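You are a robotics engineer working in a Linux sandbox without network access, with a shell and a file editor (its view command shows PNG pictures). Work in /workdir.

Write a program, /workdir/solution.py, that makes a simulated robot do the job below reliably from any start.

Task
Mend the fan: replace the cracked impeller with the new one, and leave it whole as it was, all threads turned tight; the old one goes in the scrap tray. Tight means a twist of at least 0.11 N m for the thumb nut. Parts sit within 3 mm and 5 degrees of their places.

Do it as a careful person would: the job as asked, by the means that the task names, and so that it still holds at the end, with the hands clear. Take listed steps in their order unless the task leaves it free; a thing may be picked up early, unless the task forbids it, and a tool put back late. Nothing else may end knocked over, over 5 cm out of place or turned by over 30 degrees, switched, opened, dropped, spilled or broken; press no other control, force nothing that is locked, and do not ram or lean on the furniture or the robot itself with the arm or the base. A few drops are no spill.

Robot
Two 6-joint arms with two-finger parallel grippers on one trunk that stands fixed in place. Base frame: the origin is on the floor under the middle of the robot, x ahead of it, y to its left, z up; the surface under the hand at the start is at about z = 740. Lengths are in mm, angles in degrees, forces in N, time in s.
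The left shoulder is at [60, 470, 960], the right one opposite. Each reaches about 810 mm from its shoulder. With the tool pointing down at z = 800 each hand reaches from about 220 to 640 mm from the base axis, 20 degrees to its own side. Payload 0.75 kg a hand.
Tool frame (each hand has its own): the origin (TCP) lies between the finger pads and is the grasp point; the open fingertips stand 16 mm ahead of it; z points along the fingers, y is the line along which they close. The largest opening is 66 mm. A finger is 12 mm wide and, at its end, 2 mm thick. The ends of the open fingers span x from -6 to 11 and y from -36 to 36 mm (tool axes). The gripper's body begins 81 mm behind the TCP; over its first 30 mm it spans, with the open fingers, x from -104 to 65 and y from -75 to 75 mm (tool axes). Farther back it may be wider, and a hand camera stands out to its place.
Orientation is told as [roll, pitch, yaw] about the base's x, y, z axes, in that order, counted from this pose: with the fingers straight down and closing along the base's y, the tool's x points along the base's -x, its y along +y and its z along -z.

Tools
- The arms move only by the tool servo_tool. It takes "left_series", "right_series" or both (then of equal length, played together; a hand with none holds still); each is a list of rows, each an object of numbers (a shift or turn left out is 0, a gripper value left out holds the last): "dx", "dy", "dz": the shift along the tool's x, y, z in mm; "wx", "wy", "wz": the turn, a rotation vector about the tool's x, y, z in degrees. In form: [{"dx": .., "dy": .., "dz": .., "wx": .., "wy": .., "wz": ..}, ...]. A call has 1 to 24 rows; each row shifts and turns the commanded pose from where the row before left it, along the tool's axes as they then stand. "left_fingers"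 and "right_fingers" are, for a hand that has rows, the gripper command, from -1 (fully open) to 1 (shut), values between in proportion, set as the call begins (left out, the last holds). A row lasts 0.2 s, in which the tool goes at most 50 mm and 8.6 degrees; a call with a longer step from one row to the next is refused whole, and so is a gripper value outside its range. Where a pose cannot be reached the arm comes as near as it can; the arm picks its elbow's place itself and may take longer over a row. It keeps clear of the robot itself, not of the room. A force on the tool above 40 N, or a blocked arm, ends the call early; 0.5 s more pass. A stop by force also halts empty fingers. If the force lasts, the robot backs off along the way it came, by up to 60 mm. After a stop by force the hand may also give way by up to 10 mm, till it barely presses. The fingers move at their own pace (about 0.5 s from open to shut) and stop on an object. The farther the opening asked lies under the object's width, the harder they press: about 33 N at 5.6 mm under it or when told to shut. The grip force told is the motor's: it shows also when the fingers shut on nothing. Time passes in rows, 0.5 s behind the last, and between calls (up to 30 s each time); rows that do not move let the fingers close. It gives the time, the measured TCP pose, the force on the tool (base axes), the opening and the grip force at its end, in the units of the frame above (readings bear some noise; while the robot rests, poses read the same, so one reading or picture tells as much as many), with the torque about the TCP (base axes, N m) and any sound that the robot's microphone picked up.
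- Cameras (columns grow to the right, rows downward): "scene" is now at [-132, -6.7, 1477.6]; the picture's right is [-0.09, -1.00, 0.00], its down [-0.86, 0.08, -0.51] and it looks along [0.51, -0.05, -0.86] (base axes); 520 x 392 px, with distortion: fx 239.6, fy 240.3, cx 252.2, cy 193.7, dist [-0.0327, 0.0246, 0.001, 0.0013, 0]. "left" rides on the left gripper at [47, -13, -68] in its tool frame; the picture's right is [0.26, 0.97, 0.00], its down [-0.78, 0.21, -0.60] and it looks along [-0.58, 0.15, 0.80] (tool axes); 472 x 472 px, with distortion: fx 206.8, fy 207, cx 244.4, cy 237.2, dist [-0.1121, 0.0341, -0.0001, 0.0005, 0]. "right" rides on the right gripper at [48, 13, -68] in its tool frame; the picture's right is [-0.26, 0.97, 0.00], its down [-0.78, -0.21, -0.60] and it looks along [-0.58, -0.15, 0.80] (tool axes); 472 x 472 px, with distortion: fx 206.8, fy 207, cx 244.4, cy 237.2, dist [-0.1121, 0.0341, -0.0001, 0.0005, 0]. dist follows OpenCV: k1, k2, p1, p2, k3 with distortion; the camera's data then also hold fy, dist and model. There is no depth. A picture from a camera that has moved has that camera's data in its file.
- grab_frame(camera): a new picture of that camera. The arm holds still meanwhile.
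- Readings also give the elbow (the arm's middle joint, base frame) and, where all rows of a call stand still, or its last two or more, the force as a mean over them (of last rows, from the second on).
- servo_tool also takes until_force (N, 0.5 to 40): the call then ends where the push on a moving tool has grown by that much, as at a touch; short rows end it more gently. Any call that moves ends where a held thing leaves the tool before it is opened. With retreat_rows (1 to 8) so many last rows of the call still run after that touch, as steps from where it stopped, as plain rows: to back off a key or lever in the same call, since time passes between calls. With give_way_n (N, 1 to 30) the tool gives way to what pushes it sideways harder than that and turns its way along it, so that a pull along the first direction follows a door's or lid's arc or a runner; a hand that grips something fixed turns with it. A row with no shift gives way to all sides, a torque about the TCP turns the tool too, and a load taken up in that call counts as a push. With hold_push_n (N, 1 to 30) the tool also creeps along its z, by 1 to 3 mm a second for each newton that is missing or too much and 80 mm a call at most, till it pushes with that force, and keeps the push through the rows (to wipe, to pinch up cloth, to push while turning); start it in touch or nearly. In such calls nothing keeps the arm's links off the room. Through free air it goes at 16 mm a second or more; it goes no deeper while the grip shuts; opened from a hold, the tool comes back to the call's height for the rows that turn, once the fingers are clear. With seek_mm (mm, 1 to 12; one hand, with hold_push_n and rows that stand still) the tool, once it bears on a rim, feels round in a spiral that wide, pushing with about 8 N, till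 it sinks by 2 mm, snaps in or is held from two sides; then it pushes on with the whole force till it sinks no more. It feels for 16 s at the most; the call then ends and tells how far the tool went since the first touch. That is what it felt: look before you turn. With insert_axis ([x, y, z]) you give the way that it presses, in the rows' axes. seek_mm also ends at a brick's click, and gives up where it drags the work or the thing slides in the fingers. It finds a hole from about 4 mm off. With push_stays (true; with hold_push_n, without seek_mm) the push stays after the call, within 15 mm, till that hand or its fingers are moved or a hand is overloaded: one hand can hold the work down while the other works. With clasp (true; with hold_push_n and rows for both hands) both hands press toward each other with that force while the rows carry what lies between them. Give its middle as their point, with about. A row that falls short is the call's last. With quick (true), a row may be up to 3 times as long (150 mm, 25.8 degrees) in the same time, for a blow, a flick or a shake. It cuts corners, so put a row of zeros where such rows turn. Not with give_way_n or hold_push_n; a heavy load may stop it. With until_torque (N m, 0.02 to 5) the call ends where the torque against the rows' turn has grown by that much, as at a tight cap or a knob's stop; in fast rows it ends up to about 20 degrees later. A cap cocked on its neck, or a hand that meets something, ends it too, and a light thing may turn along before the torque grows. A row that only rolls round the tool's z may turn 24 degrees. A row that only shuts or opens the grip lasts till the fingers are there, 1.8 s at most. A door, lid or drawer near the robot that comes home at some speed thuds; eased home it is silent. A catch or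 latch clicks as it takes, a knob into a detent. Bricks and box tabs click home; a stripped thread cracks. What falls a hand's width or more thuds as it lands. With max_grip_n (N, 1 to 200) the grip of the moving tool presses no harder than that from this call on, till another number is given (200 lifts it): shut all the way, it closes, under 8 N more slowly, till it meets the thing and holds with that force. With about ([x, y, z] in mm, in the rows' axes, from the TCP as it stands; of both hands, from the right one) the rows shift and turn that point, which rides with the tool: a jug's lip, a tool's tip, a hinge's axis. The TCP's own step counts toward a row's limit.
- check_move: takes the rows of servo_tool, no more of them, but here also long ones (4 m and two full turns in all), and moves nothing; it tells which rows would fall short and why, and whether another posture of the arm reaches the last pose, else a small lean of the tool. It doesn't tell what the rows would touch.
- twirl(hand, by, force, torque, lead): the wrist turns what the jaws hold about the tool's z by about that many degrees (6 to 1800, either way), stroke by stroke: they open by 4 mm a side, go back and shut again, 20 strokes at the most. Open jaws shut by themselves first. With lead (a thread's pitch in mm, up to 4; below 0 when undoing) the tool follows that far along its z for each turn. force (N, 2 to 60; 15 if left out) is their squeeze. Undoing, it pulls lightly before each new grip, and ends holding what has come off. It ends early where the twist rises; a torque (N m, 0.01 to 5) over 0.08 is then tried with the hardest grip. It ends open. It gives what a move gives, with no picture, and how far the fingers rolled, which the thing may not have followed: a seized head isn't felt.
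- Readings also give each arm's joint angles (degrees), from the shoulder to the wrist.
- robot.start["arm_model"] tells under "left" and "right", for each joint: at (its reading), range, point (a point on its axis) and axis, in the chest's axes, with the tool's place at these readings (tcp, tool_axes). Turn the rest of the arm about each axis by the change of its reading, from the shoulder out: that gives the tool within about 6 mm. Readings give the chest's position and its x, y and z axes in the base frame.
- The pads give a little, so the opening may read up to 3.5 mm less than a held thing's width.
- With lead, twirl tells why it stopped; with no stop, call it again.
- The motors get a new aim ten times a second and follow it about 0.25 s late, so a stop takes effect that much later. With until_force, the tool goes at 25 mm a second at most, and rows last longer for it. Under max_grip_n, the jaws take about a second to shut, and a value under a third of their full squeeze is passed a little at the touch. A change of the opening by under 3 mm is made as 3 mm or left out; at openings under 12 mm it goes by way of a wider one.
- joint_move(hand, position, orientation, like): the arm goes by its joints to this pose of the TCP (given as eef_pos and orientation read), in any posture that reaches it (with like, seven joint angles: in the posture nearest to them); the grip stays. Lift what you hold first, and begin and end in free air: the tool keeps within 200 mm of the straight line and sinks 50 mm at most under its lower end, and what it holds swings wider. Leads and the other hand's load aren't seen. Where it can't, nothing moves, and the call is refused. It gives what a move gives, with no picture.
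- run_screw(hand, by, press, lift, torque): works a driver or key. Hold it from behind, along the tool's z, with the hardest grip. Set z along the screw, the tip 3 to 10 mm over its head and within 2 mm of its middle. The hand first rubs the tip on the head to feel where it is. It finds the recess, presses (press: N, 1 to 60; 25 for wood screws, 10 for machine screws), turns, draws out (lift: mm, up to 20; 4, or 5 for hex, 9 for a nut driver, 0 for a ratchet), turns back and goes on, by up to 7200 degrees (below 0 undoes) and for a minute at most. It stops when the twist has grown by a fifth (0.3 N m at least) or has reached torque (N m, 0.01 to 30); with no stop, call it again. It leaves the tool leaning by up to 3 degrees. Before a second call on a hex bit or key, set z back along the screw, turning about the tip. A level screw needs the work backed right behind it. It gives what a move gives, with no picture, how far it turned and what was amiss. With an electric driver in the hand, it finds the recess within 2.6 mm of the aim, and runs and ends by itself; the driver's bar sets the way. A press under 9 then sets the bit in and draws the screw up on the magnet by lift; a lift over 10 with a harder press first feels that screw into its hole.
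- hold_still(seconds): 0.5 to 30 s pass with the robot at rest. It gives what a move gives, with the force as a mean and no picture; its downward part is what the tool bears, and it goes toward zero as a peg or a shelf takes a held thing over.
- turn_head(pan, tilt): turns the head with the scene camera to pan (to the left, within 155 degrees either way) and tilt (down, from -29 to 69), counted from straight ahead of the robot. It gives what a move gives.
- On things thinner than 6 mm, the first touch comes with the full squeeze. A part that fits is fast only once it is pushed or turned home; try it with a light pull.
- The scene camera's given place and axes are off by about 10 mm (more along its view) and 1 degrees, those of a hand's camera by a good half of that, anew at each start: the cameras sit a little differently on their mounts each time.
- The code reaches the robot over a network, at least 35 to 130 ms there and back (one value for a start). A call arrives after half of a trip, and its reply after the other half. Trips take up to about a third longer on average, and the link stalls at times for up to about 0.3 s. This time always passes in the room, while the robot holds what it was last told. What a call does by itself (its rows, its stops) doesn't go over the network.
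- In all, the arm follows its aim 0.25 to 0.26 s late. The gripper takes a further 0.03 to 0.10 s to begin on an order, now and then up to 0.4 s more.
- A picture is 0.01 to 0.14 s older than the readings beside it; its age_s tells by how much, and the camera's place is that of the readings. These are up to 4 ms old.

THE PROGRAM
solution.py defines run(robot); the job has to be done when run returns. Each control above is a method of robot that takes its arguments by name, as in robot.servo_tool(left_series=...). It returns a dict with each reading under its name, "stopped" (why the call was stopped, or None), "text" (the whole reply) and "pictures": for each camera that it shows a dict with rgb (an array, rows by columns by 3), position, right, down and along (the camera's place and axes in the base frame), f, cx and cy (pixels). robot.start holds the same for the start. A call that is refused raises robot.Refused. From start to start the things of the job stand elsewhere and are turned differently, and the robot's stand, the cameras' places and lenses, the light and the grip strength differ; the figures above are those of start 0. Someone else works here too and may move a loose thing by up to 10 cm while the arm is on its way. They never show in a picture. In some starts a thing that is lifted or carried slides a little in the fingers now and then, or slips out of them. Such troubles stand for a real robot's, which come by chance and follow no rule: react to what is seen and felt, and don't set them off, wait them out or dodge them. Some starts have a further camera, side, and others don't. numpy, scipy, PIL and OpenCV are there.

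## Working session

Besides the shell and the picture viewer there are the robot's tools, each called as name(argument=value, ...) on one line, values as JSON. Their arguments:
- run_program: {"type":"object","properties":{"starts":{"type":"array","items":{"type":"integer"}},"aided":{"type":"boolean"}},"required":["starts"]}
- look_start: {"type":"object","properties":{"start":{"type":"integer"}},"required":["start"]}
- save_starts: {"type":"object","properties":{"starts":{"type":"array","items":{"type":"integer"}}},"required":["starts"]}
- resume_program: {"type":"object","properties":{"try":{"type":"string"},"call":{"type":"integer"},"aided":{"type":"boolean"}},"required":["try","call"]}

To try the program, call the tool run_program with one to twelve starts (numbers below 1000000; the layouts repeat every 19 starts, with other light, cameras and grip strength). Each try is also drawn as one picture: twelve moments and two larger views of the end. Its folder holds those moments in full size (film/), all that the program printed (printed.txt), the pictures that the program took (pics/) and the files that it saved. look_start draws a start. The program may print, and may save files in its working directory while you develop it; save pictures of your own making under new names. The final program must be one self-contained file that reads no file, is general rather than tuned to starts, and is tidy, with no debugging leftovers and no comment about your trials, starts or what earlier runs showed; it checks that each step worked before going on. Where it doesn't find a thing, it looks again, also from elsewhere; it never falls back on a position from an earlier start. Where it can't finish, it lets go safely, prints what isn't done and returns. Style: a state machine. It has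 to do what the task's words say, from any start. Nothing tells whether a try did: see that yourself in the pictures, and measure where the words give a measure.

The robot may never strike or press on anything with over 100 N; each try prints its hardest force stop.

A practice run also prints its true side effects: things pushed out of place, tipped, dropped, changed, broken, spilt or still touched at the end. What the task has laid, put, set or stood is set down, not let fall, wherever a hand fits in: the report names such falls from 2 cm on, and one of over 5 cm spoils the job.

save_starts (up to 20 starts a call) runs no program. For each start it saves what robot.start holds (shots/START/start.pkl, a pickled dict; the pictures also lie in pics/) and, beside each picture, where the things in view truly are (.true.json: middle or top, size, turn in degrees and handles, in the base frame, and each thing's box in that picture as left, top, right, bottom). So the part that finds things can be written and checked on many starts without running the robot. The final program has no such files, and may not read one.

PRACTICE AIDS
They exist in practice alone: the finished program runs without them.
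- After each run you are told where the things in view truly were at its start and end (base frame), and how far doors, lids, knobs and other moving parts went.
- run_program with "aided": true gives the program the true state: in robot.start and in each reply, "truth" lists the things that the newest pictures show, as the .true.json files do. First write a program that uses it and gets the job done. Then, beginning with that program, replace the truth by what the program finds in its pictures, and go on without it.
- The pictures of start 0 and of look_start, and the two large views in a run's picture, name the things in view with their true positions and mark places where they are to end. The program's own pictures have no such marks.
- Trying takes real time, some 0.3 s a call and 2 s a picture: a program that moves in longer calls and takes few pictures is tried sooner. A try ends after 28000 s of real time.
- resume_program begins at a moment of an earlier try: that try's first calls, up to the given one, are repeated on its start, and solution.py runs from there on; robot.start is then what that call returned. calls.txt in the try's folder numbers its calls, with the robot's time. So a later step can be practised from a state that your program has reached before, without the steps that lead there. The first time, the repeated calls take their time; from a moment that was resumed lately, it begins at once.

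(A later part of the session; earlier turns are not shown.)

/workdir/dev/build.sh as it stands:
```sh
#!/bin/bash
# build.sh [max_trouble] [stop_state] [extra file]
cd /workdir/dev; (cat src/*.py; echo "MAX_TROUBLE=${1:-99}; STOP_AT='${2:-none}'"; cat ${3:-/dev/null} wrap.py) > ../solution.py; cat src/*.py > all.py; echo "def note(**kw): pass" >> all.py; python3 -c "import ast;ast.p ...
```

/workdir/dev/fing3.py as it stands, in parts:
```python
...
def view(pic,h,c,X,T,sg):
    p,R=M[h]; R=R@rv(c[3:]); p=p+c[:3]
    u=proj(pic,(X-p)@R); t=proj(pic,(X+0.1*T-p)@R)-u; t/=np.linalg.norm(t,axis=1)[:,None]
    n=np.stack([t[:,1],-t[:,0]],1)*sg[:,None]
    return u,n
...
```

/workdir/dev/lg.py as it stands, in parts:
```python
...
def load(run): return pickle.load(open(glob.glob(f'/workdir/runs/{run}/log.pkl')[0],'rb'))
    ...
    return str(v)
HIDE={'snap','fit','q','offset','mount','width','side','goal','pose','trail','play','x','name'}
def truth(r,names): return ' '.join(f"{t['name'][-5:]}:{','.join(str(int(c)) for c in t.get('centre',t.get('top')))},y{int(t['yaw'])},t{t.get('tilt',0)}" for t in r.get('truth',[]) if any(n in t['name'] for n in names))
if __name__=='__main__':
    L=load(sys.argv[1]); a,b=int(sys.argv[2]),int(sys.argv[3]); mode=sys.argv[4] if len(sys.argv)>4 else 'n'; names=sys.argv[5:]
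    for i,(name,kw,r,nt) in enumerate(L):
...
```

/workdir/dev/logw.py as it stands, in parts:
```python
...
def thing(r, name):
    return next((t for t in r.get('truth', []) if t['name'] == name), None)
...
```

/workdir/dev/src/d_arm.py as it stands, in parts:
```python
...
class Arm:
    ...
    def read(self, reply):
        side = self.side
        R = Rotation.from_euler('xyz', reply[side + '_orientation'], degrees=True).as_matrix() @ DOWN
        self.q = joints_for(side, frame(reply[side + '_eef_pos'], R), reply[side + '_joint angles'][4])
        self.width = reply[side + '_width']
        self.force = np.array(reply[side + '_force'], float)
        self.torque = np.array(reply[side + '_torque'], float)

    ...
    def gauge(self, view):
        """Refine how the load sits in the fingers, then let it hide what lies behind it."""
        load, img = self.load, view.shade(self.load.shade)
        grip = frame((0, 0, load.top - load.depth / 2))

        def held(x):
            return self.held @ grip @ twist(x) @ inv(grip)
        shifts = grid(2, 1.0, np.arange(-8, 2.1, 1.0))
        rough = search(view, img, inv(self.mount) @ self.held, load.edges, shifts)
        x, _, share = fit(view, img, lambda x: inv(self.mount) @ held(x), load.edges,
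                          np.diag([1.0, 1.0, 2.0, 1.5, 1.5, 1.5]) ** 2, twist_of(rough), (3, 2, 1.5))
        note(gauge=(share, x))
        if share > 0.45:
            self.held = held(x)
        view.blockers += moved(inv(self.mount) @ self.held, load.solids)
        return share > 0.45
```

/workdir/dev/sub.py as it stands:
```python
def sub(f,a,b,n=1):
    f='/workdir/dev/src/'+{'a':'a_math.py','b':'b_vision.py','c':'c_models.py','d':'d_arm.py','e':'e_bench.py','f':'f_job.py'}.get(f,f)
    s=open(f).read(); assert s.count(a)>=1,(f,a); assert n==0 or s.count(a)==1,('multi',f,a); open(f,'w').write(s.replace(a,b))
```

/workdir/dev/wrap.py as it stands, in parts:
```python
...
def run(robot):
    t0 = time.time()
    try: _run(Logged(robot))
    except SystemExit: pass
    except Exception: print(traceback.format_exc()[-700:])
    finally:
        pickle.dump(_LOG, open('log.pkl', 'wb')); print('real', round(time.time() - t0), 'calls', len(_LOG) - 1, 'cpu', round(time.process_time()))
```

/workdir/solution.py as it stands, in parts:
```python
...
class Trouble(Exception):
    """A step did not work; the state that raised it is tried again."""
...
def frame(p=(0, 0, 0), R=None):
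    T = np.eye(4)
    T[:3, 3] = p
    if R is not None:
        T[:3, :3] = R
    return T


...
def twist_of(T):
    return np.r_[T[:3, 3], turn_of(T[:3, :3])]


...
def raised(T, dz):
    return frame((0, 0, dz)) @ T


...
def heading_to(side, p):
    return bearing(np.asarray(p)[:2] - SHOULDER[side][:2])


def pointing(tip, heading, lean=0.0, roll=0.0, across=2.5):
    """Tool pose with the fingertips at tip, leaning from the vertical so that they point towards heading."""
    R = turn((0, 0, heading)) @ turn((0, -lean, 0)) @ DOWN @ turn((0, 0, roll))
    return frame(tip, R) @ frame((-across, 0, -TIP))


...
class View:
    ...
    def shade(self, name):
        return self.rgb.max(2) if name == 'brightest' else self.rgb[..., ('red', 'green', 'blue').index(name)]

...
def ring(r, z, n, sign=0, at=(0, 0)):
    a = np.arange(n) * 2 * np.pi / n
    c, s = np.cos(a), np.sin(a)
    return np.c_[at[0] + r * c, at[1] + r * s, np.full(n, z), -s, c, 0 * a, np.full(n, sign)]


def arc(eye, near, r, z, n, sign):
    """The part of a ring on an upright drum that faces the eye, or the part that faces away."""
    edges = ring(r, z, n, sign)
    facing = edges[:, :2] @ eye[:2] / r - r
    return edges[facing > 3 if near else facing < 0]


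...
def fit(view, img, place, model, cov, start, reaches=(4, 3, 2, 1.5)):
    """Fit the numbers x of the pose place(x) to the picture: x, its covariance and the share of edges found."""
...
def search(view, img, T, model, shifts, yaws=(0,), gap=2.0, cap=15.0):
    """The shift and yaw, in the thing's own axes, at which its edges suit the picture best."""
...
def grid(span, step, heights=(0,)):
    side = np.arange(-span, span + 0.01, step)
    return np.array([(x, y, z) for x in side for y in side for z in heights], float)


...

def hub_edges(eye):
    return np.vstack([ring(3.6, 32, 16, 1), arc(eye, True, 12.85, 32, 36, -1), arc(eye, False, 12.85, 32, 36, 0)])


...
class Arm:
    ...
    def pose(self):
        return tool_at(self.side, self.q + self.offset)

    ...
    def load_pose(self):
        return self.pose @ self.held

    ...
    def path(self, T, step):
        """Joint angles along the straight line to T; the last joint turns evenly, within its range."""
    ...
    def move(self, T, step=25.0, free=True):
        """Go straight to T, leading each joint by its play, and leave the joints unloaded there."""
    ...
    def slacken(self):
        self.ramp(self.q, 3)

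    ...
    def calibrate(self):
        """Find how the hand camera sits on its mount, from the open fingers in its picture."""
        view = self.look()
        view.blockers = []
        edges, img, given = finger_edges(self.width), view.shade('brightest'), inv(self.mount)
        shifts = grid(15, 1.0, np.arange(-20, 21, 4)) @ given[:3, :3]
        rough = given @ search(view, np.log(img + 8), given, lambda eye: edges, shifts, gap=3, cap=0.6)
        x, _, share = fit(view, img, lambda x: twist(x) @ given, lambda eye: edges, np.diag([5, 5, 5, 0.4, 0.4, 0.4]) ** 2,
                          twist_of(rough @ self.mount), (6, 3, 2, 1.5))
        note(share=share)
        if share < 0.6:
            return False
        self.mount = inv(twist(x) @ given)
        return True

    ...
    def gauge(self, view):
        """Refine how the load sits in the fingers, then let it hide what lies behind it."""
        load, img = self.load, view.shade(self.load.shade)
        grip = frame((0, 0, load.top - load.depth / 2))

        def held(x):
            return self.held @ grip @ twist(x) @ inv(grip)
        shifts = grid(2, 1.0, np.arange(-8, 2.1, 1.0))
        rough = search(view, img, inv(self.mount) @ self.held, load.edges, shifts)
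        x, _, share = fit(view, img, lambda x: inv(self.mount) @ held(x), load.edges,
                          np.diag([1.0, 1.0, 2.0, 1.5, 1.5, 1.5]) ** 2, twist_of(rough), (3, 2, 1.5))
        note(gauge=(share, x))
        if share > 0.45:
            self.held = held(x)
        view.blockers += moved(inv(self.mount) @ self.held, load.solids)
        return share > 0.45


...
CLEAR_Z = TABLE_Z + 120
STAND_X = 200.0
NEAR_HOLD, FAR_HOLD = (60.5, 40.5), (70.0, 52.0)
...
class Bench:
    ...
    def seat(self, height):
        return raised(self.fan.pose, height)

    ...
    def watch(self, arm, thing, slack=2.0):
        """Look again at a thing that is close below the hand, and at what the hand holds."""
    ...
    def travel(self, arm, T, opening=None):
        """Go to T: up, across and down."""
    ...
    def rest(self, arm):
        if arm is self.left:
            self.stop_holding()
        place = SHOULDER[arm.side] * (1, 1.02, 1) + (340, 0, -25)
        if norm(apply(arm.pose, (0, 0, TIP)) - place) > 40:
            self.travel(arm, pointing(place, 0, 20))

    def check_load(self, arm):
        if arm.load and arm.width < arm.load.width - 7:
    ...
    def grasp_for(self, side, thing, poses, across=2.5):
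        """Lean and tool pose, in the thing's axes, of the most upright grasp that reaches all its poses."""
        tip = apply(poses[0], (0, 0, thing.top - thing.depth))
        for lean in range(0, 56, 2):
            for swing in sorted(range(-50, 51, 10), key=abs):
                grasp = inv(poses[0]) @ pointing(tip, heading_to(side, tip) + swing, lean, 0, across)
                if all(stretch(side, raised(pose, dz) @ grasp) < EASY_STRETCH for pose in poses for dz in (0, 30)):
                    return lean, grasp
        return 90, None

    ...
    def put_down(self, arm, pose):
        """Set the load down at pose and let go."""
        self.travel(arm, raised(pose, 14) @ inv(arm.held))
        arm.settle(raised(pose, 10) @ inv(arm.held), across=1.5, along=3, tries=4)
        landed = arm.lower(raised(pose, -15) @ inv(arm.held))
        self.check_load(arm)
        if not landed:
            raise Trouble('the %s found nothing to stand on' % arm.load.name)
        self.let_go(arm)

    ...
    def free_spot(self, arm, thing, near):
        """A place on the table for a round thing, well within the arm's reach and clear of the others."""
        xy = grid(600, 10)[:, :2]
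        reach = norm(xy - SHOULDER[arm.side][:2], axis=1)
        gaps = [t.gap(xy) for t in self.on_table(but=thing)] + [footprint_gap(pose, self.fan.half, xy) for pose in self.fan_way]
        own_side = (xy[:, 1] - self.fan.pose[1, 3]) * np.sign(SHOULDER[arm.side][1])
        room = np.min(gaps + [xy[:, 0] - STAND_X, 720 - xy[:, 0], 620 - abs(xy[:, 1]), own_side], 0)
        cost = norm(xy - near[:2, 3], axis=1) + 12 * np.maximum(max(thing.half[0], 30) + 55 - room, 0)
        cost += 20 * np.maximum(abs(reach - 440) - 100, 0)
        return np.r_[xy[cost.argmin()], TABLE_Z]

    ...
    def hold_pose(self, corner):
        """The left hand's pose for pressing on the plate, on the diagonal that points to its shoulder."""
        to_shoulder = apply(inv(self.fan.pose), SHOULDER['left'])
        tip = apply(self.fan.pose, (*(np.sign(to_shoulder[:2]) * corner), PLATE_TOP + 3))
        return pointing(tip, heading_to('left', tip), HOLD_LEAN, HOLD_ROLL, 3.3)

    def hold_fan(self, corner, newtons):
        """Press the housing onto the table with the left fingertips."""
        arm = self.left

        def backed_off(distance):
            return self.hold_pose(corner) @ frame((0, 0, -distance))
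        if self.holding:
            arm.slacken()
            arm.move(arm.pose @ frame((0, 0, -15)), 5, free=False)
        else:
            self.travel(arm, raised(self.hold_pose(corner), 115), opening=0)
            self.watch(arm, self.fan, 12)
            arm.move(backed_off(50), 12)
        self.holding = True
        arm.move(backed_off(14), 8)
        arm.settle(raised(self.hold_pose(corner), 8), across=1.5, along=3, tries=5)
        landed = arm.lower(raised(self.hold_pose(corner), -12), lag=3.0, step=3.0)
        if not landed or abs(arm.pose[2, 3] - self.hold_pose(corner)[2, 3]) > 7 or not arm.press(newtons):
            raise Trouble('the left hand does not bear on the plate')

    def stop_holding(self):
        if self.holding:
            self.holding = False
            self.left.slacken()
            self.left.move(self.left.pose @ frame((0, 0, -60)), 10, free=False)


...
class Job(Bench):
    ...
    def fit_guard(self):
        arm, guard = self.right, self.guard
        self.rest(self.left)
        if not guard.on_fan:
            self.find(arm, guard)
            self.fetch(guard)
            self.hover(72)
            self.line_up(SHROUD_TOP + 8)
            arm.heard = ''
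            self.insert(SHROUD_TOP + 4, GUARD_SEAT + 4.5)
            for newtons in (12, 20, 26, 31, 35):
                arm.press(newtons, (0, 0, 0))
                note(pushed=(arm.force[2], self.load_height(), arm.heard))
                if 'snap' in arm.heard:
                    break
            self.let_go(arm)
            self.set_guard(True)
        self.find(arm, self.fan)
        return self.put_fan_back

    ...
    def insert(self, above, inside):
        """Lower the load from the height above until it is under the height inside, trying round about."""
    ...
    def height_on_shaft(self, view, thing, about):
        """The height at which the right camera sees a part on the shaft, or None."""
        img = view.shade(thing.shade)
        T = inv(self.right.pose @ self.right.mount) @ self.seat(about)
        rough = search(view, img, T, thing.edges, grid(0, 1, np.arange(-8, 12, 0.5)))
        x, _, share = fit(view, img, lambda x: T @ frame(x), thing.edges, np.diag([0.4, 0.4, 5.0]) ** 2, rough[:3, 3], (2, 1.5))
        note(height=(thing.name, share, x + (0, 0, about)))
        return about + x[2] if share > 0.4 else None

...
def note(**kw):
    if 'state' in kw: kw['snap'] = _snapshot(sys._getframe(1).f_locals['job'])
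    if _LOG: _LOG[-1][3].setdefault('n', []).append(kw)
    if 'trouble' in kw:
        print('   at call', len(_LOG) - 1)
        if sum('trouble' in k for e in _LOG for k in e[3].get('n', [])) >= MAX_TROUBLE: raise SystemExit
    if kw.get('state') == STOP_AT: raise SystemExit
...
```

View /tmp/m.png

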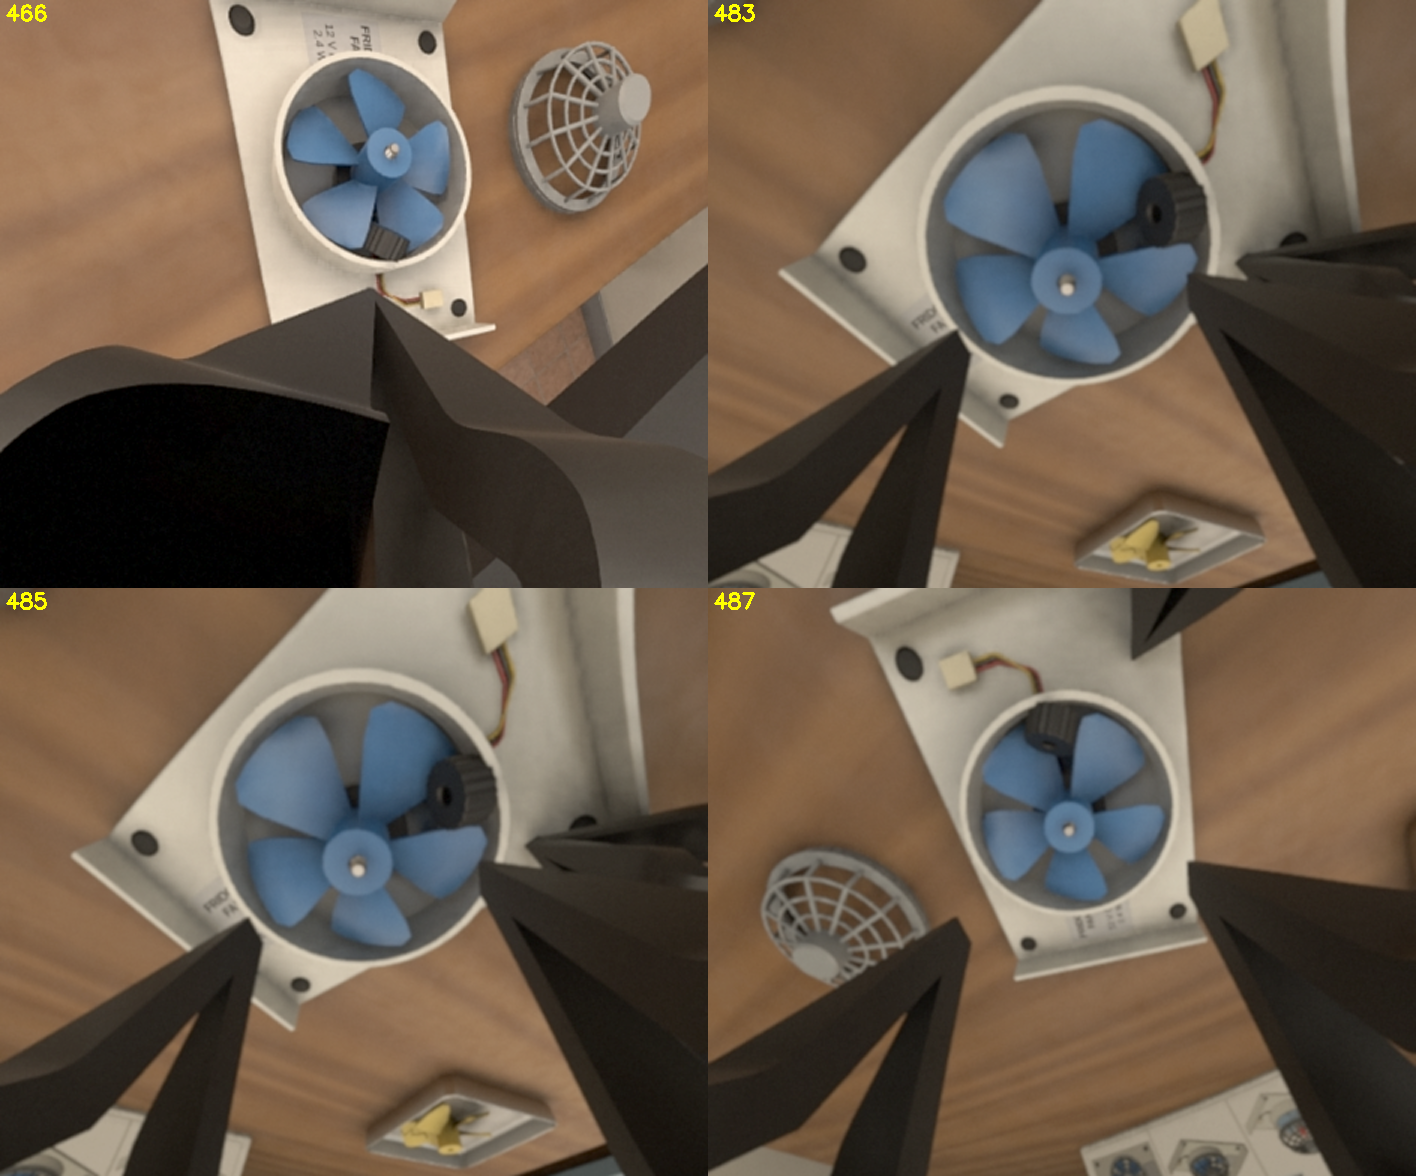

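```bash
cd /workdir/dev; cp -r src src_021; cat > /tmp/e1.py <<'EOF'
import sys; sys.path.insert(0,'/workdir/dev')
from sub import sub
# 1, 2 models
sub('c','''def hub_edges(eye):
    return np.vstack([ring(3.6, 32, 16, 1),''','''def nut_top_edges(eye):
    return np.vstack([ring(3.2, 14, 20, 1), arc(eye, True, 12.3, 14, 36, 0), arc(eye, False, 12.55, 13.6, 36, 0)])


def hub_edges(eye):
    return np.vstack([ring(3.2, 32, 16, 1),''')
sub('f','''        img = view.shade(thing.shade)
        T = inv(self.right.pose @ self.right.mount) @ self.seat(about)
        rough = search(view, img, T, thing.edges, grid(0, 1, np.arange(-8, 12, 0.5)))
        x, _, share = fit(view, img, lambda x: T @ frame(x), thing.edges, np.diag([0.4, 0.4, 5.0]) ** 2, rough[:3, 3], (2, 1.5))
        note(height=(thing.name, share, x + (0, 0, about)))
        return about + x[2] if share > 0.4 else None''','''        img, edges = view.shade(thing.shade), nut_top_edges if thing is self.nut else hub_edges
        T = inv(self.right.pose @ self.right.mount) @ self.seat(about)
        rough = search(view, img, T, edges, grid(0, 1, np.arange(-8, 12, 0.5)))
        x, _, share = fit(view, img, lambda x: T @ frame(x), edges, np.diag([0.5, 0.5, 5.0]) ** 2, rough[:3, 3], (2, 1.5))
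        note(height=(thing.name, share, x + (0, 0, about)))
        return about + x[2] if share > 0.5 else None''')
sub('d','''        if share < 0.6:
            return False
        thing.pose, self.offset''','''        if share < 0.57:
            return False
        thing.pose, self.offset''')
# 3 gauge
sub('d','''        shifts = grid(2, 1.0, np.arange(-8, 2.1, 1.0))
        rough = search(view, img, inv(self.mount) @ self.held, load.edges, shifts)
        x, _, share = fit(view, img, lambda x: inv(self.mount) @ held(x), load.edges,
                          np.diag([1.0, 1.0, 2.0, 1.5, 1.5, 1.5]) ** 2, twist_of(rough), (3, 2, 1.5))
''','''
        def fit_from(heights):
            rough = search(view, img, inv(self.mount) @ self.held, load.edges, grid(2, 1.0, heights), load.yaws)
            return fit(view, img, lambda x: inv(self.mount) @ held(x), load.edges,
                       np.diag([1.0, 1.0, 2.0, 1.5, 1.5, 4.0]) ** 2, twist_of(rough), (3, 2, 1.5))
        x, _, share = max(fit_from((0,)), fit_from((-4, -3, -2)), fit_from((-8, -7, -6, -5)), key=lambda result: result[2])
''')
# 4 hold_fan
sub('e','''        if self.holding:
            arm.slacken()
            arm.move(arm.pose @ frame((0, 0, -15)), 5, free=False)
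        else:
            self.travel(arm, raised(self.hold_pose(corner), 115), opening=0)
            self.watch(arm, self.fan, 12)
            arm.move(backed_off(50), 12)
        self.holding = True
''','''        self.stop_holding()
        self.travel(arm, raised(self.hold_pose(corner), 115), opening=0)
        self.watch(arm, self.fan, 12)
        arm.move(backed_off(50), 12)
        self.holding = True
''')
# 5 near the stand
sub('e','STAND_X = 200.0','NEAREST_X = 250.0')
sub('e','xy[:, 0] - STAND_X','xy[:, 0] - NEAREST_X')
sub('e','''        for lean in range(0, 56, 2):
            for swing in sorted(range(-50, 51, 10), key=abs):
                grasp = inv(poses[0]) @ pointing(tip, heading_to(side, tip) + swing, lean, 0, across)''','''        heading = heading_to(side, tip) * np.clip((tip[0] - NEAREST_X) / 70, 0, 1)
        for lean in range(0, 56, 2):
            for swing in sorted(range(-50, 51, 10), key=abs):
                grasp = inv(poses[0]) @ pointing(tip, heading + swing, lean, 0, across)''')
# 6
sub('e','''        if not landed:
            raise Trouble('the %s found nothing to stand on' % arm.load.name)''','''        note(landed=arm.load_pose[2, 3] - pose[2, 3])
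        if not landed or arm.load_pose[2, 3] > pose[2, 3] + 15:
            raise Trouble('the %s did not come to stand where it should' % arm.load.name)''')
sub('f','(12, 20, 26, 31, 35)','(12, 20, 26, 31, 35, 37)')
EOF
python3 /tmp/e1.py; ./build.sh 8; cat sl.py sh.py | head -50; grep -c . ../solution.py
```

```text
# slides of held things, from the truth
from lg import *
import os
for d in sorted(sum([glob.glob(f'/workdir/runs/{r}_start*') for r in sys.argv[1:]],[])):
    L=load(os.path.basename(d)); out=[]; prev={}
    for i,(name,kw,r,nt) in enumerate(L):
        if name!='servo_tool' or 'truth' not in r: continue
        for s in('left','right'):
            w=r[s+'_width']
            R=Rotation.from_euler('xyz',r[s+'_orientation'],degrees=True).as_matrix()@DOWN; T=frame(r[s+'_eef_pos'],R)
            cur=None
            if 15<w<33 and r[s+'_grip_force']>10:
                c=[(norm(apply(inv(T),t['centre'])),t) for t in r['truth'] if 'centre' in t and t['name'] in (('fan guard',) if w>28 else ('thumb nut','new impeller','cracked impeller'))]
                c=[x for x in c if x[0]<50]
                if c:
                    t=min(c,key=lambda x:x[0]-(0 if x[1]['name']=='thumb nut' else 5))[1]; cur=(t['name'],T[2,3]-t['centre'][2],t.get('tilt',0),T[:3,3].copy(),T[2,2])
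            p=prev.get(s)
            if cur and p and p[0]==cur[0] and abs(cur[4]-p[4])<0.03 and ((abs(cur[1]-p[1])>1.7+0.012*norm(cur[3]-p[3])) or abs(cur[2]-p[2])>3): out.append(f"{i}{s[0]}:{cur[0][:7]} dz{cur[1]-p[1]:.1f} t{p[2]}>{cur[2]} z{cur[3][2]-740:.0f}")
            prev[s]=cur
    print(os.path.basename(d),'; '.join(out))
from lg import *
import os,collections
D=collections.defaultdict(list)
for d in sorted(sum([glob.glob(f'/workdir/runs/{r}_start*') for r in sys.argv[1:]],[])):
    if d.endswith('020_start32'): continue
    L=load(os.path.basename(d)); st=None; offs={}
    for i,(name,kw,r,nt) in enumerate(L):
        for n in nt.get('n',[]):
            if 'state' in n: st=n['state']
            if 'share' in n and 'name' in n: D[(st,n['name'],kw.get('camera'))].append(n['share'])
            if 'gauge' in n: D[(st,'gauge',kw.get('camera'))].append(n['gauge'][0])
            if 'height' in n: D[(st,'h '+n['height'][0],kw.get('camera'))].append(n['height'][1])
            if 'offset' in n: offs[n['side']]=n['offset']
    print(os.path.basename(d),offs.get('left'),offs.get('right'))
np.set_printoptions(precision=2)
for k,v in D.items(): print(k,len(v),np.percentile(v,[0,2,10,50,90]))
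1192
```

run_program(starts=[39,51,53,55,60,66,72,73,74,75,76,77], aided=true)

```text
start 39: the program ran to its end; ended at 1195 s after 608 calls; force stops 2, the hardest at 40 N; side effects: none; picture: runs/023_start39/film.png
truly, at the start (base frame, mm): fan housing middle [473.0, -42.0, 768.0], turned -67.0 degrees; new impeller middle [517.0, -302.0, 756.0], turned 33.0 degrees; fan guard middle [473.0, -42.0, 801.0], turned -67.0 degrees; cracked impeller middle [474.0, -44.0, 774.0], turned -67.0 degrees; fan scrap top [384.0, 333.0, 744.0], turned -124.0 degrees; scrap tray middle [384.0, 333.0, 752.0], turned -124.0 degrees
truly, at the end (base frame, mm): fan housing middle [464.0, -34.0, 768.0], turned -68.0 degrees; new impeller middle [464.0, -33.0, 774.0], turned 76.0 degrees; thumb nut middle [464.0, -34.0, 797.0], turned 176.0 degrees; fan guard middle [464.0, -34.0, 801.0], turned -68.0 degrees; cracked impeller middle [387.0, 321.0, 760.0], turned -48.0 degrees; fan scrap top [384.0, 333.0, 744.0], turned -124.0 degrees; scrap tray middle [384.0, 333.0, 752.0], turned -124.0 degrees
do_up_nut: stopped in row 4 (left hand): the force on the tool passed its limit at 40 N (the readings are from after the stop)
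   at call 359
fit_guard: the guard is not where it was
   at call 526
real 1358 calls 608 cpu 39

start 51: the program ran to its end; ended at 1016 s after 527 calls; force stops 0; side effects: none; picture: runs/023_start51/film.png
truly, at the start (base frame, mm): fan housing middle [439.0, 70.0, 768.0], turned -30.0 degrees; new impeller middle [431.0, -269.0, 756.0], turned -119.0 degrees; fan guard middle [439.0, 70.0, 801.0], turned -30.0 degrees; cracked impeller middle [440.0, 70.0, 774.0], turned -30.0 degrees; fan scrap top [333.0, 370.0, 744.0], turned -119.0 degrees; scrap tray middle [333.0, 370.0, 752.0], turned -119.0 degrees
truly, at the end (base frame, mm): fan housing middle [437.0, 68.0, 768.0], turned -31.0 degrees; new impeller middle [437.0, 67.0, 774.0], turned -102.0 degrees; fan guard middle [437.0, 68.0, 801.0], turned -32.0 degrees; cracked impeller middle [331.0, 376.0, 760.0], turned 5.0 degrees; fan scrap top [333.0, 370.0, 744.0], turned -119.0 degrees; scrap tray middle [333.0, 370.0, 752.0], turned -119.0 degrees
real 1182 calls 527 cpu 23

start 53: the program ran to its end; ended at 1235 s after 638 calls; force stops 0; side effects: none; picture: runs/023_start53/film.png
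truly, at the start (base frame, mm): fan housing middle [426.0, 73.0, 768.0], turned -26.0 degrees; new impeller middle [539.0, -149.0, 756.0], turned 101.0 degrees; thumb nut middle [426.0, 73.0, 797.0], turned -26.0 degrees; fan guard middle [426.0, 73.0, 801.0], turned -26.0 degrees; cracked impeller middle [427.0, 72.0, 774.0], turned -26.0 degrees; fan scrap top [580.0, 411.0, 744.0], turned -107.0 degrees; scrap tray middle [580.0, 411.0, 752.0], turned -107.0 degrees
truly, at the end (base frame, mm): fan housing middle [428.0, 70.0, 768.0], turned -26.0 degrees; new impeller middle [427.0, 71.0, 774.0], turned 117.0 degrees; fan guard middle [428.0, 70.0, 801.0], turned -25.0 degrees; cracked impeller middle [580.0, 412.0, 760.0], turned 23.0 degrees; fan scrap top [580.0, 411.0, 744.0], turned -107.0 degrees; scrap tray middle [580.0, 411.0, 752.0], turned -107.0 degrees
real 1357 calls 638 cpu 42

start 55: the program ran to its end; ended at 1008 s after 527 calls; force stops 0; side effects: none; picture: runs/023_start55/film.png
truly, at the start (base frame, mm): fan housing middle [427.0, -79.0, 768.0], turned -122.0 degrees; new impeller middle [442.0, -333.0, 756.0], turned -100.0 degrees; thumb nut middle [427.0, -79.0, 797.0], turned -122.0 degrees; fan guard middle [427.0, -79.0, 801.0], turned -122.0 degrees; cracked impeller middle [426.0, -81.0, 774.0], turned -122.0 degrees; fan scrap top [366.0, 198.0, 744.0], turned -72.0 degrees; scrap tray middle [366.0, 198.0, 752.0], turned -72.0 degrees
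truly, at the end (base frame, mm): fan housing middle [422.0, -73.0, 768.0], turned -121.0 degrees; new impeller middle [423.0, -74.0, 774.0], turned -93.0 degrees; fan guard middle [422.0, -73.0, 801.0], turned -122.0 degrees; cracked impeller middle [367.0, 196.0, 760.0], turned -83.0 degrees; fan scrap top [366.0, 198.0, 744.0], turned -72.0 degrees; scrap tray middle [366.0, 198.0, 752.0], turned -72.0 degrees
real 1185 calls 527 cpu 34

start 60: the program ran to its end; ended at 1128 s after 592 calls; force stops 0; side effects: none; picture: runs/023_start60/film.png
truly, at the start (base frame, mm): fan housing middle [446.0, 49.0, 768.0], turned -111.0 degrees; new impeller middle [456.0, -224.0, 756.0], turned -4.0 degrees; thumb nut middle [446.0, 49.0, 797.0], turned -111.0 degrees; fan guard middle [446.0, 49.0, 801.0], turned -111.0 degrees; cracked impeller middle [446.0, 48.0, 774.0], turned -111.0 degrees; fan scrap top [530.0, 404.0, 744.0], turned -57.0 degrees; scrap tray middle [530.0, 404.0, 752.0], turned -57.0 degrees
truly, at the end (base frame, mm): fan housing middle [448.0, 50.0, 768.0], turned -113.0 degrees; new impeller middle [450.0, 50.0, 774.0], turned 4.0 degrees; fan guard middle [448.0, 50.0, 801.0], turned -113.0 degrees; cracked impeller middle [534.0, 401.0, 760.0], turned -51.0 degrees; fan scrap top [530.0, 404.0, 744.0], turned -57.0 degrees; scrap tray middle [530.0, 404.0, 752.0], turned -57.0 degrees
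real 1261 calls 592 cpu 25

start 66: the program ran to its end; ended at 1143 s after 603 calls; force stops 1, the hardest at 40 N; side effects: none; picture: runs/023_start66/film.png
truly, at the start (base frame, mm): fan housing middle [455.0, 49.0, 768.0], turned -98.0 degrees; new impeller middle [500.0, -195.0, 756.0], turned -177.0 degrees; fan guard middle [455.0, 49.0, 801.0], turned -98.0 degrees; cracked impeller middle [455.0, 47.0, 774.0], turned -98.0 degrees; fan scrap top [640.0, 318.0, 744.0], turned -67.0 degrees
truly, at the end (base frame, mm): fan housing middle [455.0, 50.0, 768.0], turned -97.0 degrees; new impeller middle [454.0, 49.0, 774.0], turned -154.0 degrees; fan guard middle [455.0, 50.0, 801.0], turned -96.0 degrees; cracked impeller middle [646.0, 312.0, 760.0], turned -53.0 degrees; fan scrap top [640.0, 318.0, 744.0], turned -67.0 degrees; scrap tray middle [640.0, 318.0, 752.0], turned -67.0 degrees
real 1266 calls 603 cpu 24

start 72: the program ran to its end; ended at 1126 s after 605 calls; force stops 1, the hardest at 40 N; side effects: none; picture: runs/023_start72/film.png
truly, at the start (base frame, mm): fan housing middle [426.0, 72.0, 768.0], turned -26.0 degrees; new impeller middle [539.0, -150.0, 756.0], turned 101.0 degrees; thumb nut middle [426.0, 72.0, 797.0], turned -26.0 degrees; fan guard middle [426.0, 72.0, 801.0], turned -26.0 degrees; cracked impeller middle [427.0, 72.0, 774.0], turned -26.0 degrees; fan scrap top [580.0, 411.0, 744.0], turned -107.0 degrees; scrap tray middle [580.0, 411.0, 752.0], turned -107.0 degrees
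truly, at the end (base frame, mm): fan housing middle [424.0, 72.0, 768.0], turned -25.0 degrees; new impeller middle [424.0, 73.0, 774.0], turned 120.0 degrees; fan guard middle [424.0, 72.0, 801.0], turned -24.0 degrees; cracked impeller middle [583.0, 411.0, 760.0], turned 22.0 degrees; fan scrap top [580.0, 411.0, 744.0], turned -107.0 degrees; scrap tray middle [580.0, 411.0, 752.0], turned -107.0 degrees
real 1281 calls 605 cpu 25

start 73: the program ran to its end; ended at 1127 s after 609 calls; force stops 1, the hardest at 40 N; side effects: none; picture: runs/023_start73/film.png
truly, at the start (base frame, mm): fan housing middle [411.0, 90.0, 768.0], turned -85.0 degrees; new impeller middle [419.0, -212.0, 756.0], turned -15.0 degrees; thumb nut middle [411.0, 90.0, 797.0], turned -85.0 degrees; fan guard middle [411.0, 90.0, 801.0], turned -85.0 degrees; cracked impeller middle [412.0, 89.0, 774.0], turned -85.0 degrees; fan scrap top [319.0, 452.0, 744.0], turned -123.0 degrees; scrap tray middle [319.0, 452.0, 752.0], turned -123.0 degrees
truly, at the end (base frame, mm): fan housing middle [411.0, 90.0, 768.0], turned -80.0 degrees; new impeller middle [412.0, 91.0, 774.0], turned 10.0 degrees; fan guard middle [411.0, 90.0, 801.0], turned -80.0 degrees; cracked impeller middle [311.0, 454.0, 760.0], turned -32.0 degrees; fan scrap top [319.0, 452.0, 744.0], turned -123.0 degrees; scrap tray middle [319.0, 452.0, 752.0], turned -123.0 degrees
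real 1282 calls 609 cpu 25

start 74: the program ran to its end; ended at 1061 s after 547 calls; force stops 1, the hardest at 40 N; side effects: none; picture: runs/023_start74/film.png
truly, at the start (base frame, mm): fan housing middle [427.0, -79.0, 768.0], turned -122.0 degrees; new impeller middle [442.0, -333.0, 756.0], turned -100.0 degrees; thumb nut middle [427.0, -79.0, 797.0], turned -122.0 degrees; fan guard middle [427.0, -79.0, 801.0], turned -122.0 degrees; cracked impeller middle [426.0, -81.0, 774.0], turned -122.0 degrees; fan scrap top [366.0, 198.0, 744.0], turned -72.0 degrees; scrap tray middle [366.0, 198.0, 752.0], turned -72.0 degrees
truly, at the end (base frame, mm): fan housing middle [420.0, -73.0, 768.0], turned -121.0 degrees; new impeller middle [420.0, -75.0, 774.0], turned -100.0 degrees; fan guard middle [420.0, -73.0, 801.0], turned -121.0 degrees; cracked impeller middle [369.0, 198.0, 760.0], turned -84.0 degrees; fan scrap top [366.0, 198.0, 744.0], turned -72.0 degrees; scrap tray middle [366.0, 198.0, 752.0], turned -72.0 degrees
fit_new: the new impeller is not where it was
   at call 263
real 1205 calls 547 cpu 24

start 75: the program ran to its end; ended at 1151 s after 597 calls; force stops 0; side effects: none; picture: runs/023_start75/film.png
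truly, at the start (base frame, mm): fan housing middle [393.0, 106.0, 768.0], turned -54.0 degrees; new impeller middle [503.0, -133.0, 756.0], turned -84.0 degrees; thumb nut middle [393.0, 106.0, 797.0], turned -54.0 degrees; fan guard middle [393.0, 106.0, 801.0], turned -54.0 degrees; cracked impeller middle [394.0, 105.0, 774.0], turned -54.0 degrees; fan scrap top [511.0, 441.0, 744.0], turned -94.0 degrees; scrap tray middle [511.0, 441.0, 752.0], turned -94.0 degrees
truly, at the end (base frame, mm): fan housing middle [393.0, 104.0, 768.0], turned -52.0 degrees; new impeller middle [393.0, 103.0, 774.0], turned -96.0 degrees; fan guard middle [393.0, 104.0, 801.0], turned -52.0 degrees; cracked impeller middle [516.0, 444.0, 760.0], turned 20.0 degrees; fan scrap top [511.0, 441.0, 744.0], turned -94.0 degrees; scrap tray middle [511.0, 441.0, 752.0], turned -94.0 degrees
bring_fan_in: the new impeller is not where it was
   at call 16
real 1294 calls 597 cpu 39

start 76: the program ran to its end; ended at 960 s after 515 calls; force stops 0; side effects: none; picture: runs/023_start76/film.png
truly, at the start (base frame, mm): fan housing middle [441.0, -162.0, 768.0], turned -146.0 degrees; new impeller middle [499.0, -401.0, 756.0], turned -47.0 degrees; thumb nut middle [441.0, -162.0, 797.0], turned -146.0 degrees; fan guard middle [441.0, -162.0, 801.0], turned -146.0 degrees; cracked impeller middle [440.0, -163.0, 774.0], turned -146.0 degrees; fan scrap top [470.0, 188.0, 744.0], turned -116.0 degrees; scrap tray middle [470.0, 188.0, 752.0], turned -116.0 degrees
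truly, at the end (base frame, mm): fan housing middle [438.0, -164.0, 768.0], turned -148.0 degrees; new impeller middle [439.0, -163.0, 774.0], turned 35.0 degrees; thumb nut middle [438.0, -164.0, 797.0], turned 3.0 degrees; fan guard middle [438.0, -164.0, 801.0], turned -143.0 degrees; cracked impeller middle [468.0, 180.0, 760.0], turned 173.0 degrees; fan scrap top [470.0, 188.0, 744.0], turned -116.0 degrees; scrap tray middle [470.0, 188.0, 752.0], turned -116.0 degrees
real 1142 calls 515 cpu 23

start 77: the program ran to its end; ended at 1038 s after 536 calls; force stops 0; side effects: none; picture: runs/023_start77/film.png
truly, at the start (base frame, mm): fan housing middle [473.0, -42.0, 768.0], turned -67.0 degrees; new impeller middle [517.0, -302.0, 756.0], turned 33.0 degrees; thumb nut middle [473.0, -42.0, 797.0], turned -67.0 degrees; fan guard middle [473.0, -42.0, 801.0], turned -67.0 degrees; cracked impeller middle [474.0, -44.0, 774.0], turned -67.0 degrees; fan scrap top [384.0, 333.0, 744.0], turned -124.0 degrees; scrap tray middle [384.0, 333.0, 752.0], turned -124.0 degrees
truly, at the end (base frame, mm): fan housing middle [465.0, -32.0, 768.0], turned -68.0 degrees; new impeller middle [466.0, -30.0, 774.0], turned 73.0 degrees; thumb nut middle [465.0, -32.0, 797.0], turned 76.0 degrees; fan guard middle [465.0, -32.0, 801.0], turned -68.0 degrees; cracked impeller middle [387.0, 322.0, 760.0], turned -48.0 degrees; fan scrap top [384.0, 333.0, 744.0], turned -124.0 degrees; scrap tray middle [384.0, 333.0, 752.0], turned -124.0 degrees
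real 1218 calls 536 cpu 25
```

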